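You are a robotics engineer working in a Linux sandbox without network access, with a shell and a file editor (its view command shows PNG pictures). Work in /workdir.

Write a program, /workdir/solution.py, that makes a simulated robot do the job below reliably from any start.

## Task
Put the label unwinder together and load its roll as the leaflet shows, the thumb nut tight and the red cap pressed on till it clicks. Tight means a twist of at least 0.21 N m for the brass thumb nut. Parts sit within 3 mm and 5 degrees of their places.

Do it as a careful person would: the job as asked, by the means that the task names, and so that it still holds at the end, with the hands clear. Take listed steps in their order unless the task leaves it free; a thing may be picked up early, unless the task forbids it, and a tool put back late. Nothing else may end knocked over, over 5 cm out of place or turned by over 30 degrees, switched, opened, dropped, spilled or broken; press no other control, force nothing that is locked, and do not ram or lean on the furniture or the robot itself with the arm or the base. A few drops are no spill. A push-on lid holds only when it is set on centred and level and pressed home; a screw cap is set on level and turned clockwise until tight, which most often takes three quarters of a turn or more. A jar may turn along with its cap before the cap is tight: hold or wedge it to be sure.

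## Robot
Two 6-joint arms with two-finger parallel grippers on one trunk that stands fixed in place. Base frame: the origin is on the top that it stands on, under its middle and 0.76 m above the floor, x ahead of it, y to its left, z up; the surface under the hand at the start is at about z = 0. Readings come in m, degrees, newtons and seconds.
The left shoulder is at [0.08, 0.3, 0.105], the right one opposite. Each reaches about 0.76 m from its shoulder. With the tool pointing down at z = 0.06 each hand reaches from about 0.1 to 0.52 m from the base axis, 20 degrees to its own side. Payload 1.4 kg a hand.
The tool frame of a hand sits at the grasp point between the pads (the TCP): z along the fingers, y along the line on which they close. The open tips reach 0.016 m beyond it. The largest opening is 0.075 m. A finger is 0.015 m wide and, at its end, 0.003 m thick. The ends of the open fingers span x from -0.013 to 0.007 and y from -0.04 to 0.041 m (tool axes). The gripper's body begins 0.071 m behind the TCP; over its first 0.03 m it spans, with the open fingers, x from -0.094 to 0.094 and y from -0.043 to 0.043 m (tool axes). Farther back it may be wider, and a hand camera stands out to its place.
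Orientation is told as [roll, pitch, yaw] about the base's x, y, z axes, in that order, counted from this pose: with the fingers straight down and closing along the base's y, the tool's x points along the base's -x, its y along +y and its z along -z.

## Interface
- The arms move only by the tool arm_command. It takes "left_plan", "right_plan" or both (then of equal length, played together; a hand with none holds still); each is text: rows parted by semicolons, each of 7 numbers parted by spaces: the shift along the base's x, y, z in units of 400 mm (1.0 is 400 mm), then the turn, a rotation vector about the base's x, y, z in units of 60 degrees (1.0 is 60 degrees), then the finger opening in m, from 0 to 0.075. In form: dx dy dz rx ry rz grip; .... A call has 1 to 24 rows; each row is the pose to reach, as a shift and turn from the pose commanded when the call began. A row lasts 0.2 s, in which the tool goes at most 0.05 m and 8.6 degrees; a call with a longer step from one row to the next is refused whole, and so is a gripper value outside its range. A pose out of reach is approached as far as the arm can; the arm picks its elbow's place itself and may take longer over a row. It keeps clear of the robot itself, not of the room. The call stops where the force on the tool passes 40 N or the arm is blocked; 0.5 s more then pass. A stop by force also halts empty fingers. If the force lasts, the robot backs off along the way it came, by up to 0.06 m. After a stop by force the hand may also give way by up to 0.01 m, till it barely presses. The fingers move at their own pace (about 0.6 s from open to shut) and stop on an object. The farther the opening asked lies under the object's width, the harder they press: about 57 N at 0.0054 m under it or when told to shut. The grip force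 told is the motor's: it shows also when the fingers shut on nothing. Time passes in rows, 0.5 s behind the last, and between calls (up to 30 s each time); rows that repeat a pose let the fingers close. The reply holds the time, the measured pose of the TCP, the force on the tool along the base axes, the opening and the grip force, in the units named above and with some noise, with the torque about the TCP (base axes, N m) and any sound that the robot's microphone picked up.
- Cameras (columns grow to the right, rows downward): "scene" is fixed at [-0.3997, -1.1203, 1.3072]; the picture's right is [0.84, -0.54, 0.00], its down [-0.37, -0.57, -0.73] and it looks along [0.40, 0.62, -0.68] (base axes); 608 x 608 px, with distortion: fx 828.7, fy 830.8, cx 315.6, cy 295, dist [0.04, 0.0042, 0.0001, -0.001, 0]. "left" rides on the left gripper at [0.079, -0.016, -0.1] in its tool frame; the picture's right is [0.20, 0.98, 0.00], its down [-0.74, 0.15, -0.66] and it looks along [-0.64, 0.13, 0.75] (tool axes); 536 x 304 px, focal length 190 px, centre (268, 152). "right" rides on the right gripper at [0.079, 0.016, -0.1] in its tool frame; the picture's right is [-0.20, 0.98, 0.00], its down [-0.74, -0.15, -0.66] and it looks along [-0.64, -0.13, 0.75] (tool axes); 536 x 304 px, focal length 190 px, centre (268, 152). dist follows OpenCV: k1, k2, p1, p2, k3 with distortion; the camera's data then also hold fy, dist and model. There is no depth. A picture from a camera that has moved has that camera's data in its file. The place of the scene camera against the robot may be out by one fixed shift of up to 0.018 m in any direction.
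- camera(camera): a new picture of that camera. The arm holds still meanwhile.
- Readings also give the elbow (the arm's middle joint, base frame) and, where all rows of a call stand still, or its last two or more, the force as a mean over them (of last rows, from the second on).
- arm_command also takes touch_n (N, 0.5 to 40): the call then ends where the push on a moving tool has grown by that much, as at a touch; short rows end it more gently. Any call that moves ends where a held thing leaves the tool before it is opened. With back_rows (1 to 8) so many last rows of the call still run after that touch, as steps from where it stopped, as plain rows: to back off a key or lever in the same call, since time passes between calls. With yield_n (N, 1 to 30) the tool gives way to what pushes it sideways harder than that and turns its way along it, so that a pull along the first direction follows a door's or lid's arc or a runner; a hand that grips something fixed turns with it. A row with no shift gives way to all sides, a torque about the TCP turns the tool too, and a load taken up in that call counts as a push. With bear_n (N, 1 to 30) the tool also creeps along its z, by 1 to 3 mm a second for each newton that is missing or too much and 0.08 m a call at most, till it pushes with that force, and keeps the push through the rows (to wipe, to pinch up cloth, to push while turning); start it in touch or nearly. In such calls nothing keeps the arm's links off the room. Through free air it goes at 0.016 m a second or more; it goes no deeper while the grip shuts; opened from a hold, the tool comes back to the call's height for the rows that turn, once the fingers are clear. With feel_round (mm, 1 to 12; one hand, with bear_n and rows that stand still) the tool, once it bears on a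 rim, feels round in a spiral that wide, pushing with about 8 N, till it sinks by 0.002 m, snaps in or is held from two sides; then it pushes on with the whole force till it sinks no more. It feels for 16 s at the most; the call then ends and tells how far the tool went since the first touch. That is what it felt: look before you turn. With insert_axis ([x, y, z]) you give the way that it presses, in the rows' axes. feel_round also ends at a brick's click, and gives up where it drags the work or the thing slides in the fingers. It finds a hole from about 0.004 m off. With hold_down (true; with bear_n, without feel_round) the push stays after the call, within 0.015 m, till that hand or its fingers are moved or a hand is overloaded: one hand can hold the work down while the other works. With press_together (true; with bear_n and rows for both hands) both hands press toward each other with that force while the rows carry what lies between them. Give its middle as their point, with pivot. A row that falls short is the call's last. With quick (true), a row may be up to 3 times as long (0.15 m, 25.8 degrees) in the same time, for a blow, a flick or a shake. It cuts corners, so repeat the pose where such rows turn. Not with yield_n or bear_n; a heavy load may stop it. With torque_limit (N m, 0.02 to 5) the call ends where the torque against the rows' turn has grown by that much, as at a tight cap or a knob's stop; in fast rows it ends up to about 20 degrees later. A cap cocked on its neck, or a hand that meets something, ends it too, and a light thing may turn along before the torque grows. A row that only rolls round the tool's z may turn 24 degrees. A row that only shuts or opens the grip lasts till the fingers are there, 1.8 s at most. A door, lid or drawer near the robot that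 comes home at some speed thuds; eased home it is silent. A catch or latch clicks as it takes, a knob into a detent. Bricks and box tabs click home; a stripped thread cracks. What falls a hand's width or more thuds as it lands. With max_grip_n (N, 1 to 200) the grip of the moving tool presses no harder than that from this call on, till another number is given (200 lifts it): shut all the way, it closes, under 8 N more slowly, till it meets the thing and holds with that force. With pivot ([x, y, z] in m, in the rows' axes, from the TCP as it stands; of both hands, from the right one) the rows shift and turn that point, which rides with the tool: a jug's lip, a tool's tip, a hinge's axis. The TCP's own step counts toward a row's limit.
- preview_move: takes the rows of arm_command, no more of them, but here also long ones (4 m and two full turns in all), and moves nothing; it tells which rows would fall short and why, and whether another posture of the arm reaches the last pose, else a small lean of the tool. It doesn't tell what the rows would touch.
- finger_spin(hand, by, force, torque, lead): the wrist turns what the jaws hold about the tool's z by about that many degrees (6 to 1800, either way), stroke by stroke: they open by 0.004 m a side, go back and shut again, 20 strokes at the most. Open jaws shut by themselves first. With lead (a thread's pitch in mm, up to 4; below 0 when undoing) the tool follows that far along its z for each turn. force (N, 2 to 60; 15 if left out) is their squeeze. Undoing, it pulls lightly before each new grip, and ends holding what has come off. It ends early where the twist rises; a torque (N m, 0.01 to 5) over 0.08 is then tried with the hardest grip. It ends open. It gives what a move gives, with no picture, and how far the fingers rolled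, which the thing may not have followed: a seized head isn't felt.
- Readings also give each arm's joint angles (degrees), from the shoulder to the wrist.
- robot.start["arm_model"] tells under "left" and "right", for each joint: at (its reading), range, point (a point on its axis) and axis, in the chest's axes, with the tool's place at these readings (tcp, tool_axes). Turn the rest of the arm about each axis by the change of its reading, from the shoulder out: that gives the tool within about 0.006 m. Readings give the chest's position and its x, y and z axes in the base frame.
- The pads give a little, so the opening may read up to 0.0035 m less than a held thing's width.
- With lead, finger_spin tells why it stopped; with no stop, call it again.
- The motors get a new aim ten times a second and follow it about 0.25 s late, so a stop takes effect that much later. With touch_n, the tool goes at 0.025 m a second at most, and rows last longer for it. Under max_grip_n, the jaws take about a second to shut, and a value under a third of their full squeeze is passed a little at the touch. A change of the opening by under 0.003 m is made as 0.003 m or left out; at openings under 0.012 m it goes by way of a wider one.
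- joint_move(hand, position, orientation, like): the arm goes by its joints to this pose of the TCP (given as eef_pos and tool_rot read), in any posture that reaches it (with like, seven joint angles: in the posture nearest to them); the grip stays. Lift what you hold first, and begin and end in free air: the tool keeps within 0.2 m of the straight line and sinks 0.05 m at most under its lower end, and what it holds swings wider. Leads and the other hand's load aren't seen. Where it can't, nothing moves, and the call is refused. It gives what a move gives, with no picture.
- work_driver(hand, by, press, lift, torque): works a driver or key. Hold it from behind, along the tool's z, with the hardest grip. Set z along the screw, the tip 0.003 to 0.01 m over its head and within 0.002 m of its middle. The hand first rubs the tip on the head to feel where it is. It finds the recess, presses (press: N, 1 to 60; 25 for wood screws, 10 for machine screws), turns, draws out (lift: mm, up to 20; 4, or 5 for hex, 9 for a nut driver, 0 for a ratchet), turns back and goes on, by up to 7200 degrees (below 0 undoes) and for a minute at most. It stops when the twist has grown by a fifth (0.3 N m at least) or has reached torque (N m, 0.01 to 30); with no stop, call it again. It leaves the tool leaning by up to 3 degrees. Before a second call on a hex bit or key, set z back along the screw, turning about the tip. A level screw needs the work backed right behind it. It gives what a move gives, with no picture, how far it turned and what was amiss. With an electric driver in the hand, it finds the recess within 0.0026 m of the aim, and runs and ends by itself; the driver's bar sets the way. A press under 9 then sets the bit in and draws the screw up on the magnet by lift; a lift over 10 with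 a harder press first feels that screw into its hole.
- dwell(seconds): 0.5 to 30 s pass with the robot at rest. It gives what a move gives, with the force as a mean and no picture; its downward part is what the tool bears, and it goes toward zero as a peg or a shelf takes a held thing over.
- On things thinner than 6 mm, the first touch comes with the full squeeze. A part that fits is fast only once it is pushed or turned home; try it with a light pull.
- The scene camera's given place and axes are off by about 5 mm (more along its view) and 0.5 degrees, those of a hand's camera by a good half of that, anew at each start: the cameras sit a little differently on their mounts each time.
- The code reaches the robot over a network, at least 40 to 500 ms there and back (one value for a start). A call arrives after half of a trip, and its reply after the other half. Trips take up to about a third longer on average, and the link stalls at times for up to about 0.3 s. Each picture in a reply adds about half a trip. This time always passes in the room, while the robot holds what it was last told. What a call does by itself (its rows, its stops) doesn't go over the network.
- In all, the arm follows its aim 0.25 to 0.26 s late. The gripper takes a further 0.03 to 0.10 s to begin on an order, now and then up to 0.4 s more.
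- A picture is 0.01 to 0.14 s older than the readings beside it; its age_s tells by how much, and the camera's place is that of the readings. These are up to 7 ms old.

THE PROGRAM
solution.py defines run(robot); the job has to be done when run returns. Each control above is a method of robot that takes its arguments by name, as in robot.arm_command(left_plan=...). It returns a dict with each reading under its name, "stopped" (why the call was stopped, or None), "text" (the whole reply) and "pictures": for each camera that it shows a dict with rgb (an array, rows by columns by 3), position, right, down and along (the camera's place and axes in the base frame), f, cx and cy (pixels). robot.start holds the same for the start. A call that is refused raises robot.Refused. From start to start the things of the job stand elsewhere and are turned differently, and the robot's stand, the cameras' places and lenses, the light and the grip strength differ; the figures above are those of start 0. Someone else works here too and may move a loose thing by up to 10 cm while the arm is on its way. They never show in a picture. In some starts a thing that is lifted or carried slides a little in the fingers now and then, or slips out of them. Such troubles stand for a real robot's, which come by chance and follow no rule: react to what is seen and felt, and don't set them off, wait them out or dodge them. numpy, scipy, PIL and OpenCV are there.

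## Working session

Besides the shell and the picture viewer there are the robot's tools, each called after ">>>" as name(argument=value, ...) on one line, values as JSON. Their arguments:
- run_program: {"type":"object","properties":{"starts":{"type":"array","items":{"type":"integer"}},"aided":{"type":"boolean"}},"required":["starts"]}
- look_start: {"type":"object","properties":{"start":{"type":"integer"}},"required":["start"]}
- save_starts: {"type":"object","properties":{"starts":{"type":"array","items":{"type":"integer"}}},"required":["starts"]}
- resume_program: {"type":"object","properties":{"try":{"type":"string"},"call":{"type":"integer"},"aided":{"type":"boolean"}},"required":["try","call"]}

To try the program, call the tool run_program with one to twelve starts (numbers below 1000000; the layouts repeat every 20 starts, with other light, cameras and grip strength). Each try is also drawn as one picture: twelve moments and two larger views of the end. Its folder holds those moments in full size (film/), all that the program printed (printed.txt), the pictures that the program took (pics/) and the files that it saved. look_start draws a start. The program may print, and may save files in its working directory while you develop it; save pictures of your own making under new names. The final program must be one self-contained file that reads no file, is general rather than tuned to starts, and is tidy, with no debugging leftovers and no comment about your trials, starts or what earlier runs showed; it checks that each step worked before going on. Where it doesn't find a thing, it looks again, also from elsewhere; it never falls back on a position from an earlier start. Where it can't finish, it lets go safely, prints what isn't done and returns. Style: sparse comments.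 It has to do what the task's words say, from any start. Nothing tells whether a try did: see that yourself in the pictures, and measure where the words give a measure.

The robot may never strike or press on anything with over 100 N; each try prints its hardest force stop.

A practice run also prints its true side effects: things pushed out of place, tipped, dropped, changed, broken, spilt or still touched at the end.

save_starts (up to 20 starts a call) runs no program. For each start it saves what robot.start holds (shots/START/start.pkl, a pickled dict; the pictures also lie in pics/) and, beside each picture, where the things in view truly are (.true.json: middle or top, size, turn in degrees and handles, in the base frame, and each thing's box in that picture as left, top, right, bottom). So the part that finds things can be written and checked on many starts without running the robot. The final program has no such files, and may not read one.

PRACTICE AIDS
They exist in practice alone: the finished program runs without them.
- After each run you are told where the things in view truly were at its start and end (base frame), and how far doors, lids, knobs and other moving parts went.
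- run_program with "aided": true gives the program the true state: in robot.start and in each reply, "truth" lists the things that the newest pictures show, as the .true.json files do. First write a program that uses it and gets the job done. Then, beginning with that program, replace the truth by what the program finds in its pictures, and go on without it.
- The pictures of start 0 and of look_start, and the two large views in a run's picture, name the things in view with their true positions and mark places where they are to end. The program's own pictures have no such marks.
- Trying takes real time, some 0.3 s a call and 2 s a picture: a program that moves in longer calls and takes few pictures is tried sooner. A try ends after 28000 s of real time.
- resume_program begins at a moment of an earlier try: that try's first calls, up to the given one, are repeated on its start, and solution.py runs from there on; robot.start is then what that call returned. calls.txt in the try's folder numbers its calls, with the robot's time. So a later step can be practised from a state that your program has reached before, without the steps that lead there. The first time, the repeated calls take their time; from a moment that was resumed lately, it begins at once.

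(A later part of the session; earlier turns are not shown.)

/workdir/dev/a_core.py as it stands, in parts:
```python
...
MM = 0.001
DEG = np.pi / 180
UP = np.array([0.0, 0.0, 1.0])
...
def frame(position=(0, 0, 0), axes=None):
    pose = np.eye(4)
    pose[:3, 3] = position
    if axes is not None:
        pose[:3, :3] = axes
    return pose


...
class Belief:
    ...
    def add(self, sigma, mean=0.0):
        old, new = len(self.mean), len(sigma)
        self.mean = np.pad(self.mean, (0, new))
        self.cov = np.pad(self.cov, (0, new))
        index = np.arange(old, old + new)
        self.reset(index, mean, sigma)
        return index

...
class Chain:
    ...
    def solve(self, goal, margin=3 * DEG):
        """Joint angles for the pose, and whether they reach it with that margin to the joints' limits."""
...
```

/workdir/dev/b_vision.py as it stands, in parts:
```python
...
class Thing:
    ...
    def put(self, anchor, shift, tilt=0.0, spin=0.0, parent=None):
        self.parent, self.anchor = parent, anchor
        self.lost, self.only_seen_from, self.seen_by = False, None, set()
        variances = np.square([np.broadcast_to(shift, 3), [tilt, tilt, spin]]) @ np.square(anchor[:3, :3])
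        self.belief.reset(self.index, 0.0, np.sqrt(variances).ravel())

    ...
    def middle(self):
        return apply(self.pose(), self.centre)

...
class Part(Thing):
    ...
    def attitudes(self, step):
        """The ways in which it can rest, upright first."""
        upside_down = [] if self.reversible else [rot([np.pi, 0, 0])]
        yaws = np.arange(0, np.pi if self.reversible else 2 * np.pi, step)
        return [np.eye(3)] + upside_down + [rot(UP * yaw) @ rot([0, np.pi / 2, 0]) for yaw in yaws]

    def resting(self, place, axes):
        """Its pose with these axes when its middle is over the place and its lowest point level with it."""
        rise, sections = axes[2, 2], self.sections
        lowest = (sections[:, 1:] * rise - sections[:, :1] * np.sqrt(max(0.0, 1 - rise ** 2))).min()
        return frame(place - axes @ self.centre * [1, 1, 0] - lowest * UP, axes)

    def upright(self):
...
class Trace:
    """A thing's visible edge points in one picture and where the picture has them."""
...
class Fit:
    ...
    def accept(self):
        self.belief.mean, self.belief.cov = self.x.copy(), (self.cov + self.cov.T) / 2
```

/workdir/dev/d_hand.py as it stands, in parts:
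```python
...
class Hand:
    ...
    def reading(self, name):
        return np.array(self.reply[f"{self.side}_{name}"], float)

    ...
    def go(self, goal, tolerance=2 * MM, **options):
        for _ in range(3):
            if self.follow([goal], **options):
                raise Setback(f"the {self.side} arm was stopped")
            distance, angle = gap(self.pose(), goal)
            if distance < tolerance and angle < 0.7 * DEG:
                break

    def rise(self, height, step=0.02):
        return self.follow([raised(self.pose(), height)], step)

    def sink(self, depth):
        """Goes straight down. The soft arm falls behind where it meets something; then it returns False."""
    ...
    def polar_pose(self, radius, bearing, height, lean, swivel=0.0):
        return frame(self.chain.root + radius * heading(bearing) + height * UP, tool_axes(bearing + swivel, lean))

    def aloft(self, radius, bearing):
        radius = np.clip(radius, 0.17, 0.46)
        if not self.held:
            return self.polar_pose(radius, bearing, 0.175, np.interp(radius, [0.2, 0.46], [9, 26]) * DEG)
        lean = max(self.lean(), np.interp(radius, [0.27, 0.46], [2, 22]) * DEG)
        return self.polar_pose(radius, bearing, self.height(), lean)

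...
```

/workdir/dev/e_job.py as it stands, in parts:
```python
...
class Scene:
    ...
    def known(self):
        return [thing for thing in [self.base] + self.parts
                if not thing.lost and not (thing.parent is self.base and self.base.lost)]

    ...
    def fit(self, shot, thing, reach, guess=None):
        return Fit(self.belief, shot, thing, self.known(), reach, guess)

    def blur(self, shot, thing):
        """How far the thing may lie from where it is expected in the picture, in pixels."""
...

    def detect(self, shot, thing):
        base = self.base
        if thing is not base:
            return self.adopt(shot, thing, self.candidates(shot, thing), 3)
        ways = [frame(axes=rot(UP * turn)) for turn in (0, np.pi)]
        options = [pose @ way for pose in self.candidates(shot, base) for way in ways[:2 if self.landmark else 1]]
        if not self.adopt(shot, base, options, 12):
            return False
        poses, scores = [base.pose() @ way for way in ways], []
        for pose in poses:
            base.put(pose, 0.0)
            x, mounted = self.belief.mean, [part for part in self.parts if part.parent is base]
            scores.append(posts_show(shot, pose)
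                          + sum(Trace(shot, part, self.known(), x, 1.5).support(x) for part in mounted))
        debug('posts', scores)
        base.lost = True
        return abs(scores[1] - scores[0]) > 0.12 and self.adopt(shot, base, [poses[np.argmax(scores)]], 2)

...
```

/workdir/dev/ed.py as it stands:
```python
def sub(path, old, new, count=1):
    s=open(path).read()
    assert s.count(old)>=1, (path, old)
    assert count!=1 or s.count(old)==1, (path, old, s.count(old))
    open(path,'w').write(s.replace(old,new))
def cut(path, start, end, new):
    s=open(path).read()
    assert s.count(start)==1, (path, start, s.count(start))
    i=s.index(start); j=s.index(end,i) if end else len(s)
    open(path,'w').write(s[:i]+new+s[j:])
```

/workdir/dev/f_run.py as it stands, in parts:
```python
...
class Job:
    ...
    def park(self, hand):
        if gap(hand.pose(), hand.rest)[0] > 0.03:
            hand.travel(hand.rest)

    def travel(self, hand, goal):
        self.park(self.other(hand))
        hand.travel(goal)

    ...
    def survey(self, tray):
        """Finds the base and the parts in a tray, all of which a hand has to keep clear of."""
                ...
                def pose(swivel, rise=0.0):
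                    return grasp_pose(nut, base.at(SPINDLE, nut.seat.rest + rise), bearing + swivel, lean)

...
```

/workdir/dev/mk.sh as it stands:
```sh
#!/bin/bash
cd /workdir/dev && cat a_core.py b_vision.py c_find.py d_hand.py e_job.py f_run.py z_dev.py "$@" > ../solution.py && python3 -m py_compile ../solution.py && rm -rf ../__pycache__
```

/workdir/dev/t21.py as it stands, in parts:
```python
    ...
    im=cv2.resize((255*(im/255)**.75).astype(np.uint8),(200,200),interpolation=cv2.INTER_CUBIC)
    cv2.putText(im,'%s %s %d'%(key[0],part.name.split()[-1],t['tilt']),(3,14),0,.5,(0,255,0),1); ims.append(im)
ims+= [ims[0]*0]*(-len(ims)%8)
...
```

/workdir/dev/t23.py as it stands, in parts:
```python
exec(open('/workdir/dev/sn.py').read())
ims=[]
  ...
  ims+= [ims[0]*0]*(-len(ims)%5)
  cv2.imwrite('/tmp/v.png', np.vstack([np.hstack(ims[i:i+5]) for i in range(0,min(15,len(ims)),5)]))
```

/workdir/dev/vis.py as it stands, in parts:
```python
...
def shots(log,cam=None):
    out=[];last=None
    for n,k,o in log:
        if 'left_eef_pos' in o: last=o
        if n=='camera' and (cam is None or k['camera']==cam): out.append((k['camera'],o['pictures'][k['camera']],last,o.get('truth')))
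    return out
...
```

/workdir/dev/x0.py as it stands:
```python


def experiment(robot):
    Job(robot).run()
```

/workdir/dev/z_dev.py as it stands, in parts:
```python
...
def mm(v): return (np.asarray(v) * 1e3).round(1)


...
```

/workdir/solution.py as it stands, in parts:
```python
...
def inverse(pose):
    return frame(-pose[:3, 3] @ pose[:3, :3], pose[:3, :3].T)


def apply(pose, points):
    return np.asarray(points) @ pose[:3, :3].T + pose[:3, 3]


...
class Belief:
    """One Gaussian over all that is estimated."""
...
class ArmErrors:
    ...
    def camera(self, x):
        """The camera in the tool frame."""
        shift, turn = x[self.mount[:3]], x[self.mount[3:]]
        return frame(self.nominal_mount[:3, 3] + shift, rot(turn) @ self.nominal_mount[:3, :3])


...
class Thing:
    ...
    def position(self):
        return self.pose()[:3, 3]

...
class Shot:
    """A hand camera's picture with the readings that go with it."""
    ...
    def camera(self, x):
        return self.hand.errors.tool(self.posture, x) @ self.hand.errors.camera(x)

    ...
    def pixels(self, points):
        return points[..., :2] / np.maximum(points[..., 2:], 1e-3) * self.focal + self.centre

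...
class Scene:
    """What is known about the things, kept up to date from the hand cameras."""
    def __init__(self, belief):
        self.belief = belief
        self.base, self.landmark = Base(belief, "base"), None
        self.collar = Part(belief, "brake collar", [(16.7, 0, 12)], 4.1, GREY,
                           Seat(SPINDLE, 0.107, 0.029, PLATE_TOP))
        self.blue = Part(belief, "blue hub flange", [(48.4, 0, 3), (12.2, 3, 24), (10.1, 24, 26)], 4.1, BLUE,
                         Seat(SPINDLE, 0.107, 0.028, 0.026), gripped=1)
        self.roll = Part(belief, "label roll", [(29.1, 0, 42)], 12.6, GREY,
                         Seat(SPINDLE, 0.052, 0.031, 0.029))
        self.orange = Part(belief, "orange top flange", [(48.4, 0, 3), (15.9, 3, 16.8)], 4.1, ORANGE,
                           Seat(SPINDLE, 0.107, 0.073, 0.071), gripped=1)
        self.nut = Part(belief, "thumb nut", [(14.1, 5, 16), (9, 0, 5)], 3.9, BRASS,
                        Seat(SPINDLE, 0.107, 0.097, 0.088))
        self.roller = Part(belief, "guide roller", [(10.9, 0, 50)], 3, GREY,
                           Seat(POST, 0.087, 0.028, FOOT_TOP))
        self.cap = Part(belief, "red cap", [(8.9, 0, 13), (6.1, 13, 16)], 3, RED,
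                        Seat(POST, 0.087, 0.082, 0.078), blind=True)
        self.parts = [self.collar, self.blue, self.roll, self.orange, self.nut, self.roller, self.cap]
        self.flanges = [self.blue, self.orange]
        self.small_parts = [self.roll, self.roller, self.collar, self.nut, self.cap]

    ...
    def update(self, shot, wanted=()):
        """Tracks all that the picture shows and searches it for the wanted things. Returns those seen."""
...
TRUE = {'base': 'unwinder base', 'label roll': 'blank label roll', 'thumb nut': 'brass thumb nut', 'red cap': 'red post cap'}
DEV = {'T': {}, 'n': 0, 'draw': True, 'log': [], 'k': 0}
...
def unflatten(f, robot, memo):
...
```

```bash
cd /workdir/dev && for d in ../runs/022_*; do s=${d##*start}; for f in $d/snap_*.pkl; do b=$(basename $f); cp $f snaps/t${s}_${b#snap_}; done; done; ls snaps | wc -l; ls snaps | head -3
cat > sn.py <<'E'
import os, glob, sys
os.makedirs('/tmp/rp',exist_ok=True); os.chdir('/tmp/rp')
exec(open('/workdir/solution.py').read())
print=builtins.print
def load(f):
    fl, side, picture, truth = pickle.load(open(f,'rb')); job=unflatten(fl,None,{})
    for old, new in zip(job.scene.parts, Scene(Belief()).parts):
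        old.__dict__.update({k: v for k, v in new.__dict__.items() if k not in ('belief', 'index', 'parent', 'anchor', 'lost', 'only_seen_from', 'home', 'seen_by', 'taken_from', 'may_have_fallen')})
    for p in job.scene.parts: p.may_have_fallen=False
    hand=getattr(job,side); shot=Shot(picture,hand); DEV['T']={t['name']:t for t in truth}
    tag=f.split('_')[-1][:-4]; part=getattr(job.scene,tag); t=DEV['T'].get(TRUE.get(part.name,part.name))
    return job, shot, part, t
FILES=sorted(glob.glob('/workdir/dev/snaps/*.pkl'))
BASES={}
def where(f, job, t):
    key=os.path.basename(f).split('_')[0]
    if key not in BASES:
        for g in FILES:
            if os.path.basename(g).split('_')[0]==key:
                b=[u for u in pickle.load(open(g,'rb'))[3] if u['name']=='unwinder base']
                if b: BASES[key]=b[0]['centre'][:2]; break
    return np.array(t['centre'])+np.r_[job.scene.base.position()[:2]-BASES[key],0]
def groups():
    out={}
    for f in FILES:
        a=os.path.basename(f)[:-4].split('_')
        if len(a)==4 and a[2]!='far': out.setdefault((a[0],a[2],a[3]),[]).append(f)
    return out
E
cat > t24.py <<'E'
exec(open('/workdir/dev/sn.py').read())
rows=[]
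for key,fs in groups().items():
    row=[];T=None
    for f in fs:
        job,shot,part,t=load(f); T=t or T
        if not t: continue
        if t['tilt']<20: break
        w=where(f,job,t); u=shot.pixels(apply(inverse(shot.camera(job.belief.mean)),w)); size=72 if part.name!='guide roller' else 96
        im=cv2.getRectSubPix(shot.rgb[:,:,::-1].astype(np.uint8),(size,size),tuple(map(float,u-.5)))
        im=cv2.resize((255*(im/255)**.75).astype(np.uint8),(192,192),interpolation=cv2.INTER_CUBIC)
        cv2.putText(im,'%s %s %d'%(key[0],key[1],t['tilt']),(3,14),0,.5,(0,255,255),1); row.append(im)
    if row: rows.append(np.hstack(row+[row[0]*0]*(4-len(row)))); print(key,len(fs),T['centre'],T['tilt'])
rows+=[rows[0]*0]*(len(rows)%2)
cv2.imwrite('/tmp/v.png',np.vstack([np.hstack(rows[i:i+2]) for i in range(0,len(rows),2)]))
E
python3 t24.py
```

```text
494
s13_040_roller.pkl
s13_042_roller.pkl
s13_044_roller.pkl
('t14', 'd0', 'nut') 4 [0.461, -0.15, 0.008] 180
('t15', 'd2', 'nut') 4 [0.24, -0.148, 0.022] 180
('t15', 'd0', 'roller') 4 [0.292, -0.294, 0.011] 90
('t17', 'd0', 'cap') 4 [0.322, -0.201, 0.009] 90
('t17', 'd1', 'nut') 4 [0.401, -0.16, 0.008] 180
('t17', 'd3', 'roller') 4 [0.277, -0.071, 0.025] 90
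('t19', 'd0', 'cap') 4 [0.389, 0.014, 0.008] 180
('t19', 'd0', 'nut') 4 [0.348, -0.202, 0.008] 180
('t19', 'd0', 'roller') 4 [0.259, -0.222, 0.011] 90
('t1', 'd0', 'cap') 4 [0.237, -0.116, 0.008] 180
('t3', 'd0', 'collar') 4 [0.238, -0.076, 0.013] 27
('t3', 'd2', 'roller') 4 [0.309, -0.279, 0.011] 90
('t8', 'd0', 'nut') 4 [0.351, -0.171, 0.008] 180
('t8', 'd0', 'roller') 4 [0.38, -0.053, 0.011] 90
```

View /tmp/v.png

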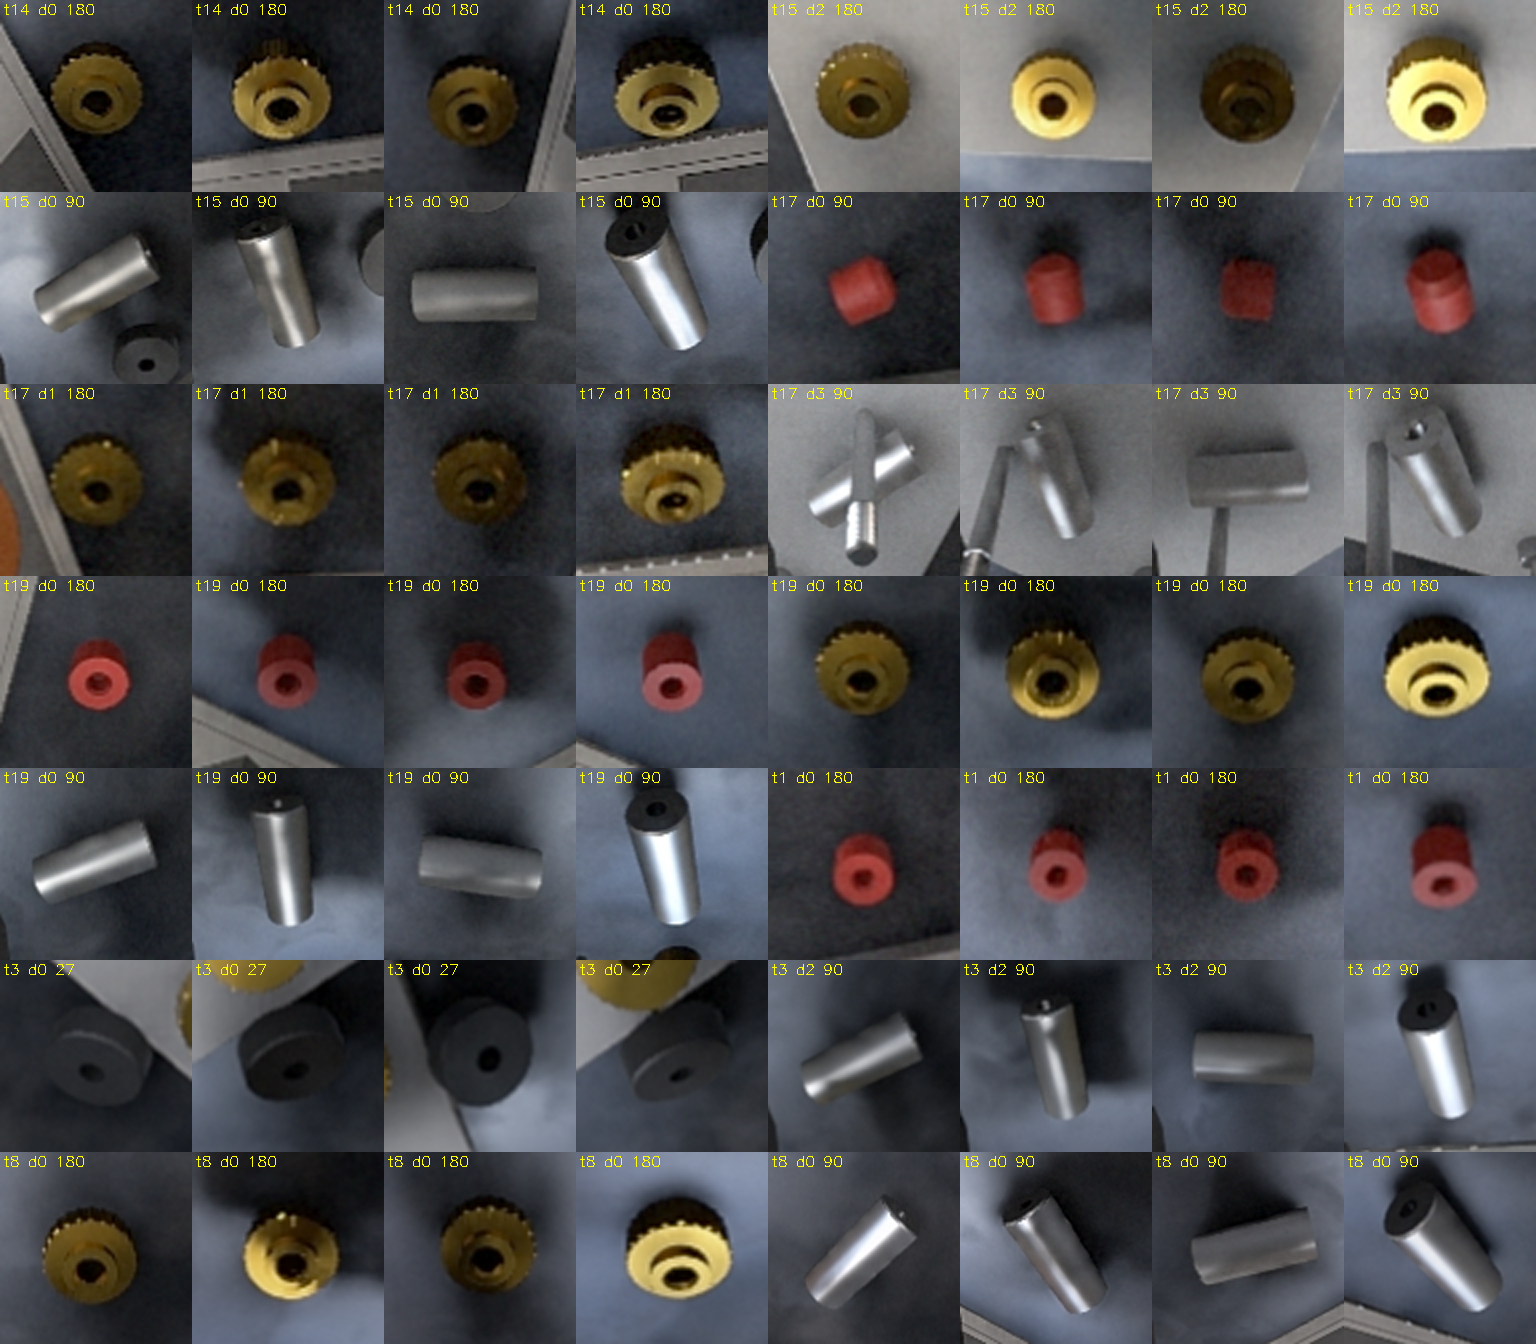

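```bash
cd /workdir && python3 - <<'E'
import json,glob
for s in range(20):
    fs=glob.glob(f'shots/{s}/pics/*scene*.true.json')+glob.glob(f'shots/{s}/*scene*.true.json')
    if not fs: print(s,'none'); continue
    T=json.load(open(fs[0])); T=T if isinstance(T,list) else T.get('things',T)
    if s==0:
        for t in T: print({k:v for k,v in t.items() if k!='box'})
    print(s,[(t['name'].split()[-2][:5] if len(t['name'].split())>1 else t['name'],t['centre'][:2],t.get('turn')) for t in T if any(k in t['name'] for k in('leaflet','tray','base'))])
E
ls shots/0 shots/0/pics 2>/dev/null | head -20
```

```text
{'name': 'unwinder base', 'centre': [0.178, 0.052, 0.053], 'size': [0.2, 0.12, 0.107], 'yaw': 20.0, 'tilt': 0, 'foot_top_z': [0.0, 0.107]}
{'name': 'brake collar', 'centre': [0.398, -0.303, 0.01], 'size': [0.034, 0.032, 0.012], 'yaw': -79.0, 'tilt': 0, 'foot_top_z': [0.004, 0.016]}
{'name': 'blue hub flange', 'centre': [0.333, 0.404, 0.017], 'size': [0.096, 0.096, 0.026], 'yaw': -92.0, 'tilt': 0, 'foot_top_z': [0.004, 0.03]}
{'name': 'blank label roll', 'centre': [0.488, -0.291, 0.025], 'size': [0.058, 0.058, 0.042], 'yaw': -79.0, 'tilt': 0, 'foot_top_z': [0.004, 0.046]}
{'name': 'orange top flange', 'centre': [0.46, 0.399, 0.013], 'size': [0.096, 0.096, 0.017], 'yaw': -92.0, 'tilt': 0, 'foot_top_z': [0.004, 0.021]}
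{'name': 'guide roller', 'centre': [0.509, -0.373, 0.029], 'size': [0.022, 0.021, 0.05], 'yaw': -79.0, 'tilt': 0, 'foot_top_z': [0.004, 0.054]}
{'name': 'brass thumb nut', 'centre': [0.438, -0.377, 0.012], 'size': [0.029, 0.029, 0.016], 'yaw': -79.0, 'tilt': 0, 'foot_top_z': [0.004, 0.02]}
{'name': 'red post cap', 'centre': [0.378, -0.373, 0.012], 'size': [0.018, 0.018, 0.016], 'yaw': -79.0, 'tilt': 0, 'foot_top_z': [0.004, 0.02]}
{'name': 'unwinder parts tray', 'centre': [0.441, -0.341, 0.01], 'size': [0.18, 0.22, 0.019], 'yaw': -79.0, 'tilt': 0, 'foot_top_z': [0.0, 0.019]}
{'name': 'flange tray', 'centre': [0.396, 0.402, 0.005], 'size': [0.16, 0.28, 0.009], 'yaw': -92.0, 'tilt': 0, 'foot_top_z': [0.0, 0.009]}
{'name': 'status card', 'centre': [0.438, -0.535, 0.033], 'size': [0.09, 0.068, 0.001], 'yaw': -90.0, 'tilt': 52, 'foot_top_z': [0.006, 0.06]}
{'name': 'done sign stand', 'centre': [0.499, -0.535, 0.026], 'size': [0.104, 0.176, 0.052], 'yaw': -90.0, 'tilt': 0, 'foot_top_z': [0.0, 0.053]}
{'name': 'in-progress sign stand', 'centre': [0.299, -0.535, 0.026], 'size': [0.104, 0.176, 0.052], 'yaw': -90.0, 'tilt': 0, 'foot_top_z': [0.0, 0.053]}
{'name': 'left end divider', 'centre': [0.495, 0.544, 0.045], 'size': [0.045, 0.56, 0.09], 'yaw': -91.0, 'tilt': 0, 'foot_top_z': [0.0, 0.09]}
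{'name': 'status card', 'centre': [0.652, 0.429, 0.033], 'size': [0.09, 0.068, 0.001], 'yaw': -91.0, 'tilt': 52, 'foot_top_z': [0.006, 0.06]}
{'name': 'status card', 'centre': [0.238, -0.535, 0.033], 'size': [0.09, 0.068, 0.001], 'yaw': -90.0, 'tilt': 52, 'foot_top_z': [0.006, 0.06]}
0 [('unwin', [0.178, 0.052], None), ('parts', [0.441, -0.341], None), ('flang', [0.396, 0.402], None)]
1 [('unwin', [0.215, -0.009], None), ('flang', [0.374, 0.363], None), ('parts', [0.332, -0.324], None)]
2 [('unwin', [0.258, -0.152], None), ('parts', [0.259, -0.481], None), ('flang', [0.356, 0.229], None)]
3 [('unwin', [0.188, -0.141], None), ('flang', [0.353, 0.195], None), ('parts', [0.418, -0.555], None)]
4 [('unwin', [0.299, -0.199], None), ('unwin', [0.545, -0.216], None), ('flang', [0.364, 0.14], None), ('parts', [0.253, -0.571], None)]
5 [('unwin', [0.251, 0.018], None), ('parts', [0.463, -0.319], None), ('flang', [0.291, 0.328], None)]
6 [('unwin', [0.26, -0.09], None), ('flang', [0.312, 0.242], None), ('parts', [0.442, -0.431], None)]
7 [('unwin', [0.189, -0.036], None), ('flang', [0.406, 0.29], None), ('parts', [0.452, -0.433], None)]
8 [('unwin', [0.209, 0.046], None), ('flang', [0.358, 0.362], None), ('parts', [0.344, -0.347], None)]
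9 [('unwin', [0.231, -0.199], None), ('unwin', [0.52, -0.163], None), ('flang', [0.378, 0.151], None), ('parts', [0.299, -0.549], None)]
10 [('unwin', [0.252, -0.131], None), ('parts', [0.341, -0.538], None), ('flang', [0.31, 0.137], None)]
11 [('unwin', [0.294, -0.21], None), ('flang', [0.402, 0.196], None), ('parts', [0.369, -0.528], None)]
12 [('unwin', [0.229, -0.216], None), ('flang', [0.379, 0.113], None), ('parts', [0.271, -0.606], None)]
13 [('unwin', [0.21, -0.048], None), ('flang', [0.335, 0.265], None), ('parts', [0.345, -0.443], None)]
14 [('unwin', [0.2, -0.008], None), ('parts', [0.365, -0.336], None), ('flang', [0.349, 0.387], None), ('unwin', [0.528, 0.033], None)]
15 [('unwin', [0.205, -0.145], None), ('parts', [0.295, -0.471], None), ('flang', [0.323, 0.218], None)]
16 [('unwin', [0.337, -0.051], None), ('flang', [0.363, 0.249], None), ('parts', [0.443, -0.412], None)]
17 [('unwin', [0.284, -0.059], None), ('flang', [0.332, 0.273], None), ('parts', [0.469, -0.412], None), ('unwin', [0.497, -0.068], None)]
18 [('unwin', [0.285, -0.255], None), ('flang', [0.333, 0.145], None), ('parts', [0.417, -0.573], None)]
19 [('unwin', [0.211, -0.051], None), ('parts', [0.26, -0.389], None), ('flang', [0.303, 0.317], None)]
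shots/0:
pics
start.pkl

shots/0/pics:
000_left.json
000_left.png
000_left.true.json
000_right.json
000_right.png
000_right.true.json
000_scene.json
000_scene.png
000_scene.true.json
```

View /workdir/runs/022_start17/film.png

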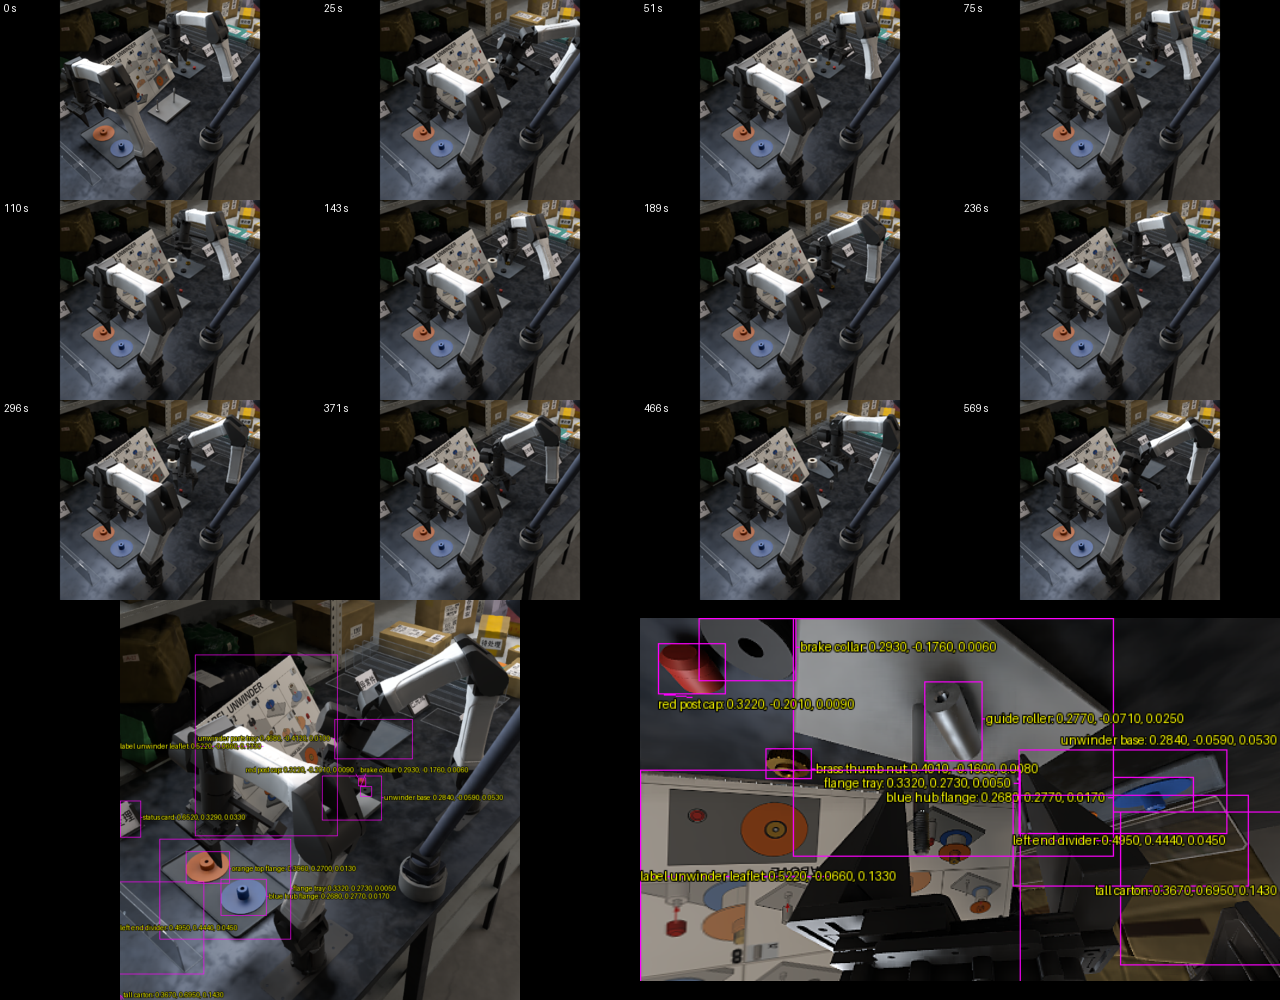

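```bash
cd /workdir/dev && cat > t25.py <<'E'
exec(open('/workdir/dev/sn.py').read())
job,shot,part,t=load([f for f in FILES if 't17' in f][-1]); R=job.right
print({k:v for k,v in DEV['T']['label unwinder leaflet'].items() if k!='box'}); print((R.chain.limits/DEG).round())
for z in (0.02,0.07,0.13):
  print('z',z,' lean range per swivel 0,30,60,75,90')
  for r in (0.12,0.16,0.2,0.24,0.28,0.32,0.36,0.4,0.45):
    out=[]
    for sw in (0,30,60,75,90):
        ok=[l for l in range(-60,71,5) if R.chain.solve(R.polar_pose(r,0.5,z,l*DEG,sw*DEG),4*DEG)[1]]
        out.append('%4d..%-3d'%(min(ok),max(ok)) if ok else '    -    ')
    print('  r %.2f'%r,*out)
E
python3 t25.py
```

```text
{'name': 'label unwinder leaflet', 'centre': [0.522, -0.066, 0.133], 'size': [0.42, 0.193, 0.265], 'yaw': -76.0, 'tilt': 0, 'foot_top_z': [0.0, 0.265]}
[[-148.  173.]
 [ -88.  118.]
 [   2.  175.]
 [ -88.   88.]
 [   2.  178.]
 [-118.  118.]]
z 0.02  lean range per swivel 0,30,60,75,90
  r 0.12  -60..40   -60..55   -60..45   -60..35   -60..30 
  r 0.16  -50..50   -50..70   -60..55   -60..45   -60..30 
  r 0.20  -40..50   -45..60   -55..65   -60..50   -60..35 
  r 0.24  -35..50   -35..60   -50..70   -60..55   -60..40 
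  r 0.28  -25..60   -30..70   -45..70   -55..60   -60..45 
  r 0.32  -20..65   -25..70   -35..70   -50..65   -60..45 
  r 0.36  -15..70   -15..70   -30..70   -45..70   -60..50 
  r 0.40  -10..70   -10..70   -20..70   -35..70   -60..50 
  r 0.45    0..70     0..70   -10..70   -20..70   -45..50 
z 0.07  lean range per swivel 0,30,60,75,90
  r 0.12  -35..45   -40..50   -50..45   -60..35   -60..30 
  r 0.16  -30..55   -35..70   -45..55   -55..45   -60..30 
  r 0.20  -25..65   -30..70   -40..65   -50..50   -60..35 
  r 0.24  -20..65   -25..70   -35..70   -50..55   -60..40 
  r 0.28  -15..65   -20..70   -30..70   -45..60   -60..45 
  r 0.32  -10..70   -15..70   -25..70   -40..65   -60..45 
  r 0.36   -5..70   -10..70   -20..70   -30..70   -55..50 
  r 0.40    0..70    -5..70   -10..70   -20..70   -50..45 
  r 0.45    5..70     5..70     5..70     0..70   -30..30 
z 0.13  lean range per swivel 0,30,60,75,90
  r 0.12   -5..55    -5..45     0..25      -         -    
  r 0.16   -5..60   -10..70   -10..45   -15..30   -20..15 
  r 0.20  -10..70   -10..70   -15..60   -20..40   -35..25 
  r 0.24   -5..70    -5..70   -15..70   -20..50   -40..30 
  r 0.28   -5..70    -5..70   -10..70   -20..60   -40..35 
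  r 0.32    0..70     0..70    -5..70   -15..65   -40..30 
  r 0.36    5..70     5..70     0..70    -5..65   -30..25 
  r 0.40    5..70     5..70    10..70    10..65      -    
  r 0.45   15..70    15..70    20..70    35..65      -    
```

```bash
cd /workdir/dev && cat > x11.py <<'E'


def experiment(robot):
    job = Job(robot); R = job.right; sc = job.scene; DEV['draw'] = False
    job.park(R); job.park(job.left); job.survey(sc.small_parts)
    for r, b, sw, leans in [(0.3, 25, 0, (0, 30, 40, 45, 50, 55, 62)), (0.3, 25, 50, (50, 60, 70)), (0.17, 15, 0, (0, -30, -36, -42, -47))]:
        R.grip = 0.03
        R.travel(R.aloft(r, b * DEG))
        for lean in leans:
            for grip in ((0.02, 0.05) if lean in (50, -42) else (0.03,)):
                try:
                    R.grip = grip
                    top = 0.035 if lean < 0 else 0.06 if lean < 56 else 0.085
                    R.go(R.polar_pose(r, b * DEG, top, lean * DEG, sw * DEG), step=0.015)
                    if lean in (50, -42, 70): robot.camera(camera='scene'); robot.camera(camera='right')
                    R.sink(top); P = R.pose()
                    builtins.print('sw', sw, 'lean', lean, 'grip', grip, 'z', round(P[2, 3] * 1e3, 1), 'true lean', round(np.arctan2(-P[2, 0], -P[2, 2]) / DEG, 1), 'roll', round(P[2, 1] / DEG, 1), R.reading('ft_force'), R.reading('wrist_torque'))
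                    R.rise(top - P[2, 3])
                except Setback as e:
                    builtins.print(lean, e)
        R.go(R.polar_pose(r, b * DEG, 0.08, 0, 0), step=0.015)
E
./mk.sh x11.py
```

```text
(no output)
```

>>> run_program(starts=[0], aided=true)

```text
start 0: the program ran to its end; ended at 245 s after 184 calls; force stops 2, the hardest at 47 N; side effects: none; picture: runs/023_start0/film.png
truly, at the start (base frame, m): unwinder base middle [0.178, 0.052, 0.053], turned 20.0 degrees; brake collar middle [0.398, -0.303, 0.01], turned -79.0 degrees; blue hub flange middle [0.333, 0.404, 0.017], turned -92.0 degrees; blank label roll middle [0.488, -0.291, 0.025], turned -79.0 degrees; orange top flange middle [0.46, 0.399, 0.013], turned -92.0 degrees; guide roller middle [0.509, -0.373, 0.029], turned -79.0 degrees; brass thumb nut middle [0.438, -0.377, 0.012], turned -79.0 degrees; red post cap middle [0.378, -0.373, 0.012], turned -79.0 degrees; unwinder parts tray middle [0.441, -0.341, 0.01], turned -79.0 degrees; flange tray middle [0.396, 0.402, 0.005], turned -92.0 degrees; status card middle [0.438, -0.535, 0.033], turned -90.0 degrees; done sign stand middle [0.499, -0.535, 0.026], turned -90.0 degrees; in-progress sign stand middle [0.299, -0.535, 0.026], turned -90.0 degrees; left end divider middle [0.495, 0.544, 0.045], turned -91.0 degrees; status card middle [0.652, 0.429, 0.033], turned -91.0 degrees; status card middle [0.238, -0.535, 0.033], turned -90.0 degrees
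truly, at the end (base frame, m): unwinder base middle [0.178, 0.052, 0.053], turned 20.0 degrees; brake collar middle [0.4, -0.307, 0.01], turned -78.0 degrees; blue hub flange middle [0.333, 0.404, 0.017], turned -92.0 degrees; blank label roll middle [0.489, -0.293, 0.025], turned -77.0 degrees; orange top flange middle [0.46, 0.399, 0.013], turned -92.0 degrees; guide roller middle [0.512, -0.375, 0.029], turned -77.0 degrees; brass thumb nut middle [0.442, -0.38, 0.012], turned -78.0 degrees; red post cap middle [0.382, -0.378, 0.012], turned -77.0 degrees; flange tray middle [0.396, 0.402, 0.005], turned -92.0 degrees; unwinder parts tray middle [0.444, -0.344, 0.01], turned -77.0 degrees; status card middle [0.238, -0.535, 0.033], turned -90.0 degrees; in-progress sign stand middle [0.299, -0.535, 0.026], turned -90.0 degrees; status card middle [0.438, -0.535, 0.033], turned -90.0 degrees; left end divider middle [0.495, 0.544, 0.045], turned -91.0 degrees; done sign stand middle [0.499, -0.535, 0.026], turned -90.0 degrees; label unwinder leaflet middle [0.569, 0.044, 0.133], turned -83.0 degrees
sw 0 lean 0 grip 0.03 z 12.3 true lean -0.2 roll -0.2 [ 0.7 -0.1 10.2] [-0.08 -0.15  0.03]
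sw 0 lean 30 grip 0.03 z 15.0 true lean 30.3 roll -0.1 [-6.5 -2.7 16.3] [-0.17 -0.1  -0.12]
sw 0 lean 40 grip 0.03 z 14.4 true lean 40.5 roll -0.1 [-12.7  -4.8  21. ] [-0.24 -0.11 -0.24]
sw 0 lean 45 grip 0.03 z 14.2 true lean 45.9 roll -0.1 [-11.6  -6.1  19.9] [0.04 0.07 0.03]
sw 0 lean 50 grip 0.02 z 14.4 true lean 52.3 roll -0.1 [0.2 0.  1.2] [-0.01  0.   -0.02]
sw 0 lean 50 grip 0.05 z 14.2 true lean 52.0 roll -0.1 [-6.5 -2.6 10.1] [ 0.01  0.02 -0.01]
sw 0 lean 55 grip 0.03 z 18.1 true lean 54.5 roll 0.4 [-5.9 -5.5 27.3] [-1.57  3.98  0.31]
sw 0 lean 62 grip 0.03 z 36.5 true lean 61.1 roll -0.1 [-2.1  0.4  2.5] [-0.17  0.43 -0.07]
sw 50 lean 50 grip 0.02 z 12.8 true lean 51.2 roll 0.7 [-6.2 -7.5 12.5] [-0.05 -0.14 -0.07]
sw 50 lean 50 grip 0.05 z 12.5 true lean 51.2 roll 0.0 [-3.1 -6.3  8.7] [0.03 0.19 0.22]
sw 50 lean 60 grip 0.03 z 30.6 true lean 59.6 roll -0.1 [-2.6 -0.4 15.4] [-2.02  0.79 -0.22]
sw 50 lean 70 grip 0.03 z 57.7 true lean 70.4 roll 0.0 [-3.  -1.2 13.3] [-1.85  0.77 -0.2 ]
sw 0 lean 0 grip 0.03 z 13.9 true lean 0.2 roll -0.0 [ 1.   0.5 10.4] [-0.19  0.07 -0.03]
sw 0 lean -30 grip 0.03 z 16.2 true lean -30.1 roll -0.1 [3.1 2.4 8.5] [-0.08 -0.18  0.09]
sw 0 lean -36 grip 0.03 z 16.1 true lean -36.4 roll 0.1 [3.6 0.8 8.1] [-0.09 -0.21  0.11]
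sw 0 lean -42 grip 0.02 z 21.3 true lean -42.1 roll 0.1 [-0.4 -1.1  2.4] [ 0.09 -0.42  0.03]
sw 0 lean -42 grip 0.05 z 20.0 true lean -41.5 roll 0.0 [1.1 0.9 8.5] [ 0.03 -0.94  0.09]
sw 0 lean -47 grip 0.03 z 24.7 true lean -43.9 roll 0.0 [-0.4 -0.3  4.3] [ 0.07 -0.43  0.02]
```

```bash
cd /workdir/dev && grep "STOP [^N]" ../runs/023_start0/debug.txt | cut -c1-200; cat x8.py; python3 - <<'E'
import pickle
for f in ('prev1.pkl','prev2.pkl'):
    d=pickle.load(open(f,'rb')); print(type(d),len(d)); it=list(d.items()) if isinstance(d,dict) else d
    seen=set()
    for e in it:
        import re
        k=re.sub(r'[-0-9.]+','#',str(e[-1]))
        if k not in seen and len(seen)<7: seen.add(k); print(str(e)[:700])
E
```

```text
#69 arm_command {} t 103.1 F [0.2, 0.0, 1.2] M [-0.01, 0.0, -0.02] op 0.0205 0.1 STOP stopped in row 3 (right hand): the force on the tool passed its limit at 40 N (the readings are from after the sto
#95 arm_command {} t 136.3 F [-2.1, 0.4, 2.5] M [-0.17, 0.43, -0.07] op 0.0306 0.0 STOP stopped in row 3 (right hand): the force on the tool passed its limit at 47 N (the readings are from after the s


def experiment(robot):
    job = Job(robot); R = job.right; out = []
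    R.travel(R.polar_pose(.24, 0, .15, 5 * DEG)); now = R.posture.read
    radii = np.arange(.22, .06, -.007)[:23]
    for z in (.025, .05, .08, .12, .15):
        for lean in (0, 12, 25):
            line = []
            for sw in (0, 30, -30, 60, -60, 85):
                reads = [R.polar_pose(r, 0, z, lean * DEG, sw * DEG) for r in radii]
                rows = [np.r_[(q[:3, 3] - now[:3, 3]) / 0.4, rotvec(q[:3, :3] @ now[:3, :3].T) / (60 * DEG), .05] for q in reads]
                o = robot.r.preview_move(right_plan="; ".join(" ".join(f"{v:.5f}" for v in row) for row in rows))
                out.append((z, lean, sw, o['text']))
    pickle.dump((radii, out), open('prev.pkl', 'wb')); print(out[0][3]); print(out[-1][3])
<class 'tuple'> 2
[0.22  0.213 0.206 0.199 0.192 0.185 0.178 0.171 0.164 0.157 0.15  0.143
 0.136 0.129 0.122 0.115 0.108 0.101 0.094 0.087 0.08  0.073 0.066]
[(0.025, 0, 0, "right hand would fall short: row 10, 11, 12, 13, 14, 15, 16, 17, 18, 19, 20, 21, 22, 23 (row 10: the arm would meet the robot's body; short by 0.005 m and 0.0 degrees; no clear posture reaches the last pose from here)"), (0.025, 0, 30, "right hand would fall short: row 11, 12, 13, 14, 15, 16, 17, 18, 19, 20, 21, 22, 23 (row 11: the arm would meet the robot's body; short by 0.007 m and 0.0 degrees; no clear posture reaches the last pose from here)"), (0.025, 0, -30, "right hand would fall short: row 21, 22, 23 (row 21: the arm would meet the robot's body; short by 0.008 m and 0.0 degrees; no clear posture reaches the last pose from here; it does with the tool turned by [-8.0, 
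<class 'tuple'> 2
[0.19  0.183 0.176 0.169 0.162 0.155 0.148 0.141 0.134 0.127 0.12  0.113
 0.106 0.099 0.092 0.085 0.078 0.071 0.064 0.057 0.05  0.043 0.036]
[(0.035, 0, 0, "right hand would fall short: row 7, 8, 9, 10, 11, 12, 13, 14, 15, 16, 17, 18, 19, 20, 21, 22, 23 (row 7: the arm would meet the robot's body; short by 0.01 m and 0.0 degrees; no clear posture reaches the last pose from here)"), (0.035, 0, 40, "right hand would fall short: row 10, 11, 12, 13, 14, 15, 16, 17, 18, 19, 20, 21, 22, 23 (row 10: the arm would meet the robot's body; short by 0.007 m and 0.0 degrees; no clear posture reaches the last pose from here)"), (0.035, 0, -40, "right hand would fall short: row 16, 17, 18, 19, 20, 21, 22, 23 (row 16: the arm would meet the robot's body; short by 0.009 m and 0.0 degrees; no clear posture reaches the last pose from here)"), (0.03
```

```bash
cd /workdir/dev && python3 - <<'E'
from ed import *
sub('b_vision.py','''    def resting(self, place, axes):
        """Its pose with these axes when its middle is over the place and its lowest point level with it."""
        rise, sections = axes[2, 2], self.sections
        lowest = (sections[:, 1:] * rise - sections[:, :1] * np.sqrt(max(0.0, 1 - rise ** 2))).min()
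        return frame(place - axes @ self.centre * [1, 1, 0] - lowest * UP, axes)
''','''    def spot(self, pose):
        """The point under its middle that is level with its lowest point."""
        rise, sections = pose[2, 2], self.sections
        lowest = (sections[:, 1:] * rise - sections[:, :1] * np.sqrt(max(0.0, 1 - rise ** 2))).min()
        return np.r_[apply(pose, self.centre)[:2], pose[2, 3] + lowest]

    def resting(self, spot, axes):
        return frame(spot - self.spot(frame(axes=axes)), axes)
''')
sub('e_job.py','''    def detect(self, shot, thing):''','''    def examine(self, shots, part):
        """Works out from close pictures how a fallen part lies. It is lost again if no way of lying fits them."""
        belief, spot, outcomes = self.belief, part.spot(part.pose()), []
        prior = belief.mean, belief.cov
        for axes in part.attitudes(30 * DEG):
            belief.mean, belief.cov = (array.copy() for array in prior)
            part.put(part.resting(spot, axes), np.array([6, 6, 3]) * MM, 8 * DEG, 15 * DEG * (abs(axes[2, 2]) < 0.7))
            for shot in shots:
                self.fit(shot, part, np.clip(2.5 * self.blur(shot, part), 2.5, 7)).accept()
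            support = np.mean([Trace(shot, part, self.known(), belief.mean, 1.5).support(belief.mean) for shot in shots])
            outcomes.append((support, part.anchor, belief.mean, belief.cov))
        support, part.anchor, belief.mean, belief.cov = max(outcomes, key=lambda outcome: outcome[0])
        debug('examine', part.name, np.array([outcome[0] for outcome in outcomes]).round(2), part.middle(), part.pose()[:3, 2])
        return support

    def detect(self, shot, thing):''')
E
./mk.sh x0.py; cat > t26.py <<'E'
exec(open('/workdir/dev/sn.py').read())
out=[]
def debug(kind,*a):
    if kind=='examine': out[:]=a
rng=np.random.default_rng(0)
for key,fs in list(groups().items())[int(sys.argv[1])::2]:
    if len(sys.argv)>2 and key[2] not in sys.argv[2:]: continue
    job,shot,part,t=load(fs[-1]); shots=[]
    for f in fs:
        _,s,_,tt=load(f); t=t or tt; s.hand=job.right; shots.append(s)
    if not t: continue
    w=where(fs[-1],job,t); floor=0.014 if t['foot_top_z'][0]>.01 else .004
    part.put(part.resting(np.r_[w[:2]+rng.normal(0,.002,2),floor],np.eye(3)),.01); t0=time.time()
    job.scene.examine(shots,part); sc=out[1]; n=1 if part.reversible else 2
    tilt=round(np.arccos(part.pose()[2,2])/DEG); bad=abs(tilt-t['tilt'])>20
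    print(key[2],key[0],key[1],len(fs),'true',t['tilt'],'->',tilt,sc[:n],sc[n:].max(),mm(part.middle()-w).round(),'%.0fs'%(time.time()-t0),'WRONG' if bad else '')
E
(OMP_NUM_THREADS=1 python3 t26.py 0 > /tmp/a.txt & OMP_NUM_THREADS=1 python3 t26.py 1 > /tmp/b.txt; wait); sort /tmp/a.txt /tmp/b.txt
```

```text
cap t1 d0 4 true 180 -> 1 [0.76 0.43] 0.57 [1. 1. 4.] 5s WRONG
cap t1 u 4 true 0 -> 2 [0.88 0.83] 0.56 [-0. -0.  1.] 5s 
cap t10 d0 4 true 0 -> 180 [0.4  0.82] 0.55 [ 0. -0. -2.] 5s WRONG
cap t10 u 4 true 0 -> 0 [0.86 0.78] 0.54 [ 0. -2.  1.] 7s 
cap t14 d0 4 true 0 -> 26 [0.52 0.47] 0.51 [0. 0. 3.] 5s WRONG
cap t14 u 4 true 0 -> 1 [0.97 0.85] 0.6 [ 0. -1.  0.] 7s 
cap t15 d0 4 true 0 -> 0 [0.86 0.78] 0.59 [-2. -3.  2.] 5s 
cap t15 u 4 true 0 -> 3 [0.85 0.4 ] 0.55 [-3. -2. -0.] 5s 
cap t17 d0 4 true 90 -> 89 [0.57 0.61] 0.8 [-1.  2.  1.] 5s 
cap t17 u 4 true 0 -> 1 [0.75 0.7 ] 0.48 [-2. -3.  2.] 5s 
cap t19 d0 4 true 180 -> 180 [0.46 0.81] 0.47 [-2. -1.  1.] 6s 
cap t19 u 4 true 0 -> 1 [0.91 0.82] 0.6 [-1. -3.  1.] 6s 
cap t3 d0 4 true 0 -> 15 [0.54 0.44] 0.54 [0. 2. 2.] 5s 
cap t3 u 4 true 0 -> 1 [0.81 0.76] 0.47 [ 1. -1.  0.] 5s 
cap t8 d0 4 true 0 -> 179 [0.48 0.81] 0.47 [-2.  0. -1.] 4s WRONG
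cap t8 u 4 true 0 -> 0 [0.91 0.82] 0.54 [3. 1. 1.] 5s 
collar t1 d0 4 true 0 -> 1 [0.81] 0.28 [2. 0. 1.] 2s 
collar t14 d0 4 true 0 -> 2 [0.83] 0.33 [-2. -2.  1.] 3s 
collar t14 u 4 true 0 -> 1 [0.95] 0.3 [ 1. -0.  1.] 2s 
collar t15 d0 4 true 0 -> 1 [0.88] 0.31 [-1. -2.  1.] 3s 
collar t15 u 4 true 0 -> 1 [0.91] 0.5 [-4. -1.  1.] 2s 
collar t17 d0 4 true 0 -> 0 [0.84] 0.39 [-1. -0.  1.] 3s 
collar t17 u 4 true 0 -> 1 [0.86] 0.33 [ 1. -2.  1.] 2s 
collar t19 d0 4 true 0 -> 2 [0.92] 0.29 [ 0. -1.  1.] 3s 
collar t19 u 4 true 0 -> 1 [0.93] 0.5 [-1. -1.  0.] 3s 
collar t3 d0 4 true 27 -> 114 [0.23] 0.26 [ 3. -0. -0.] 2s WRONG
collar t3 u 4 true 0 -> 3 [0.84] 0.45 [3. 2. 1.] 2s 
collar t8 d0 4 true 0 -> 2 [0.83] 0.26 [-1. -1.  2.] 2s 
collar t8 u 4 true 0 -> 1 [0.96] 0.45 [ 2. -1.  2.] 2s 
nut t1 d0 4 true 0 -> 2 [0.67 0.37] 0.42 [-2.  1.  2.] 5s 
nut t1 u 4 true 0 -> 2 [0.84 0.47] 0.46 [-1. -1.  1.] 5s 
nut t10 u 4 true 0 -> 3 [0.78 0.34] 0.43 [ 1. -2.  1.] 5s 
nut t14 d0 4 true 180 -> 79 [0.41 0.43] 0.48 [ 3.  3. 11.] 6s WRONG
nut t14 u 4 true 0 -> 1 [0.89 0.46] 0.5 [-2. -1.  2.] 5s 
nut t15 d0 4 true 0 -> 1 [0.89 0.5 ] 0.48 [-1. -1.  1.] 5s 
nut t15 d2 4 true 180 -> 4 [0.68 0.39] 0.49 [-2. -1. -2.] 6s WRONG
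nut t15 u 4 true 0 -> 2 [0.87 0.38] 0.43 [-5. -2.  1.] 5s 
nut t17 d0 4 true 0 -> 1 [0.86 0.42] 0.45 [-1.  0.  1.] 5s 
nut t17 d1 4 true 180 -> 27 [0.45 0.43] 0.44 [-1.  1.  3.] 5s WRONG
nut t17 u 4 true 0 -> 2 [0.91 0.49] 0.5 [0. 0. 2.] 5s 
nut t19 d0 4 true 180 -> 21 [0.45 0.43] 0.43 [-2. -0. -0.] 5s WRONG
nut t19 u 4 true 0 -> 3 [0.83 0.38] 0.45 [-0. -1.  1.] 5s 
nut t3 d0 4 true 0 -> 1 [0.76 0.35] 0.4 [-2.  1.  1.] 5s 
nut t3 u 4 true 0 -> 2 [0.86 0.44] 0.46 [3. 1. 1.] 5s 
nut t8 d0 4 true 180 -> 178 [0.53 0.63] 0.45 [1. 1. 2.] 4s 
nut t8 u 4 true 0 -> 1 [0.84 0.34] 0.45 [ 2. -3.  3.] 5s 
roller t15 d0 4 true 90 -> 92 [0.29] 0.34 [0. 2. 1.] 3s 
roller t15 u 4 true 0 -> 0 [0.8] 0.24 [-4. -3.  2.] 2s 
roller t17 d0 4 true 0 -> 0 [0.83] 0.31 [ 1. -0.  1.] 3s 
roller t17 d3 4 true 90 -> 90 [0.3] 0.79 [ 1. -1.  0.] 3s 
roller t17 u 4 true 0 -> 0 [0.74] 0.29 [-2. -4.  3.] 3s 
roller t19 d0 4 true 90 -> 90 [0.27] 0.74 [ 0. -3.  1.] 4s 
roller t19 u 4 true 0 -> 0 [0.81] 0.2 [ 0. -1.  0.] 3s 
roller t3 d0 4 true 0 -> 0 [0.84] 0.2 [1. 0. 1.] 2s 
roller t3 d2 4 true 90 -> 90 [0.24] 0.72 [0. 2. 1.] 2s 
roller t3 u 4 true 0 -> 5 [0.35] 0.17 [ 1.  1. -6.] 2s 
roller t8 d0 4 true 90 -> 90 [0.22] 0.53 [1. 0. 3.] 2s 
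roller t8 u 4 true 0 -> 1 [0.81] 0.18 [2. 0. 2.] 2s 
```

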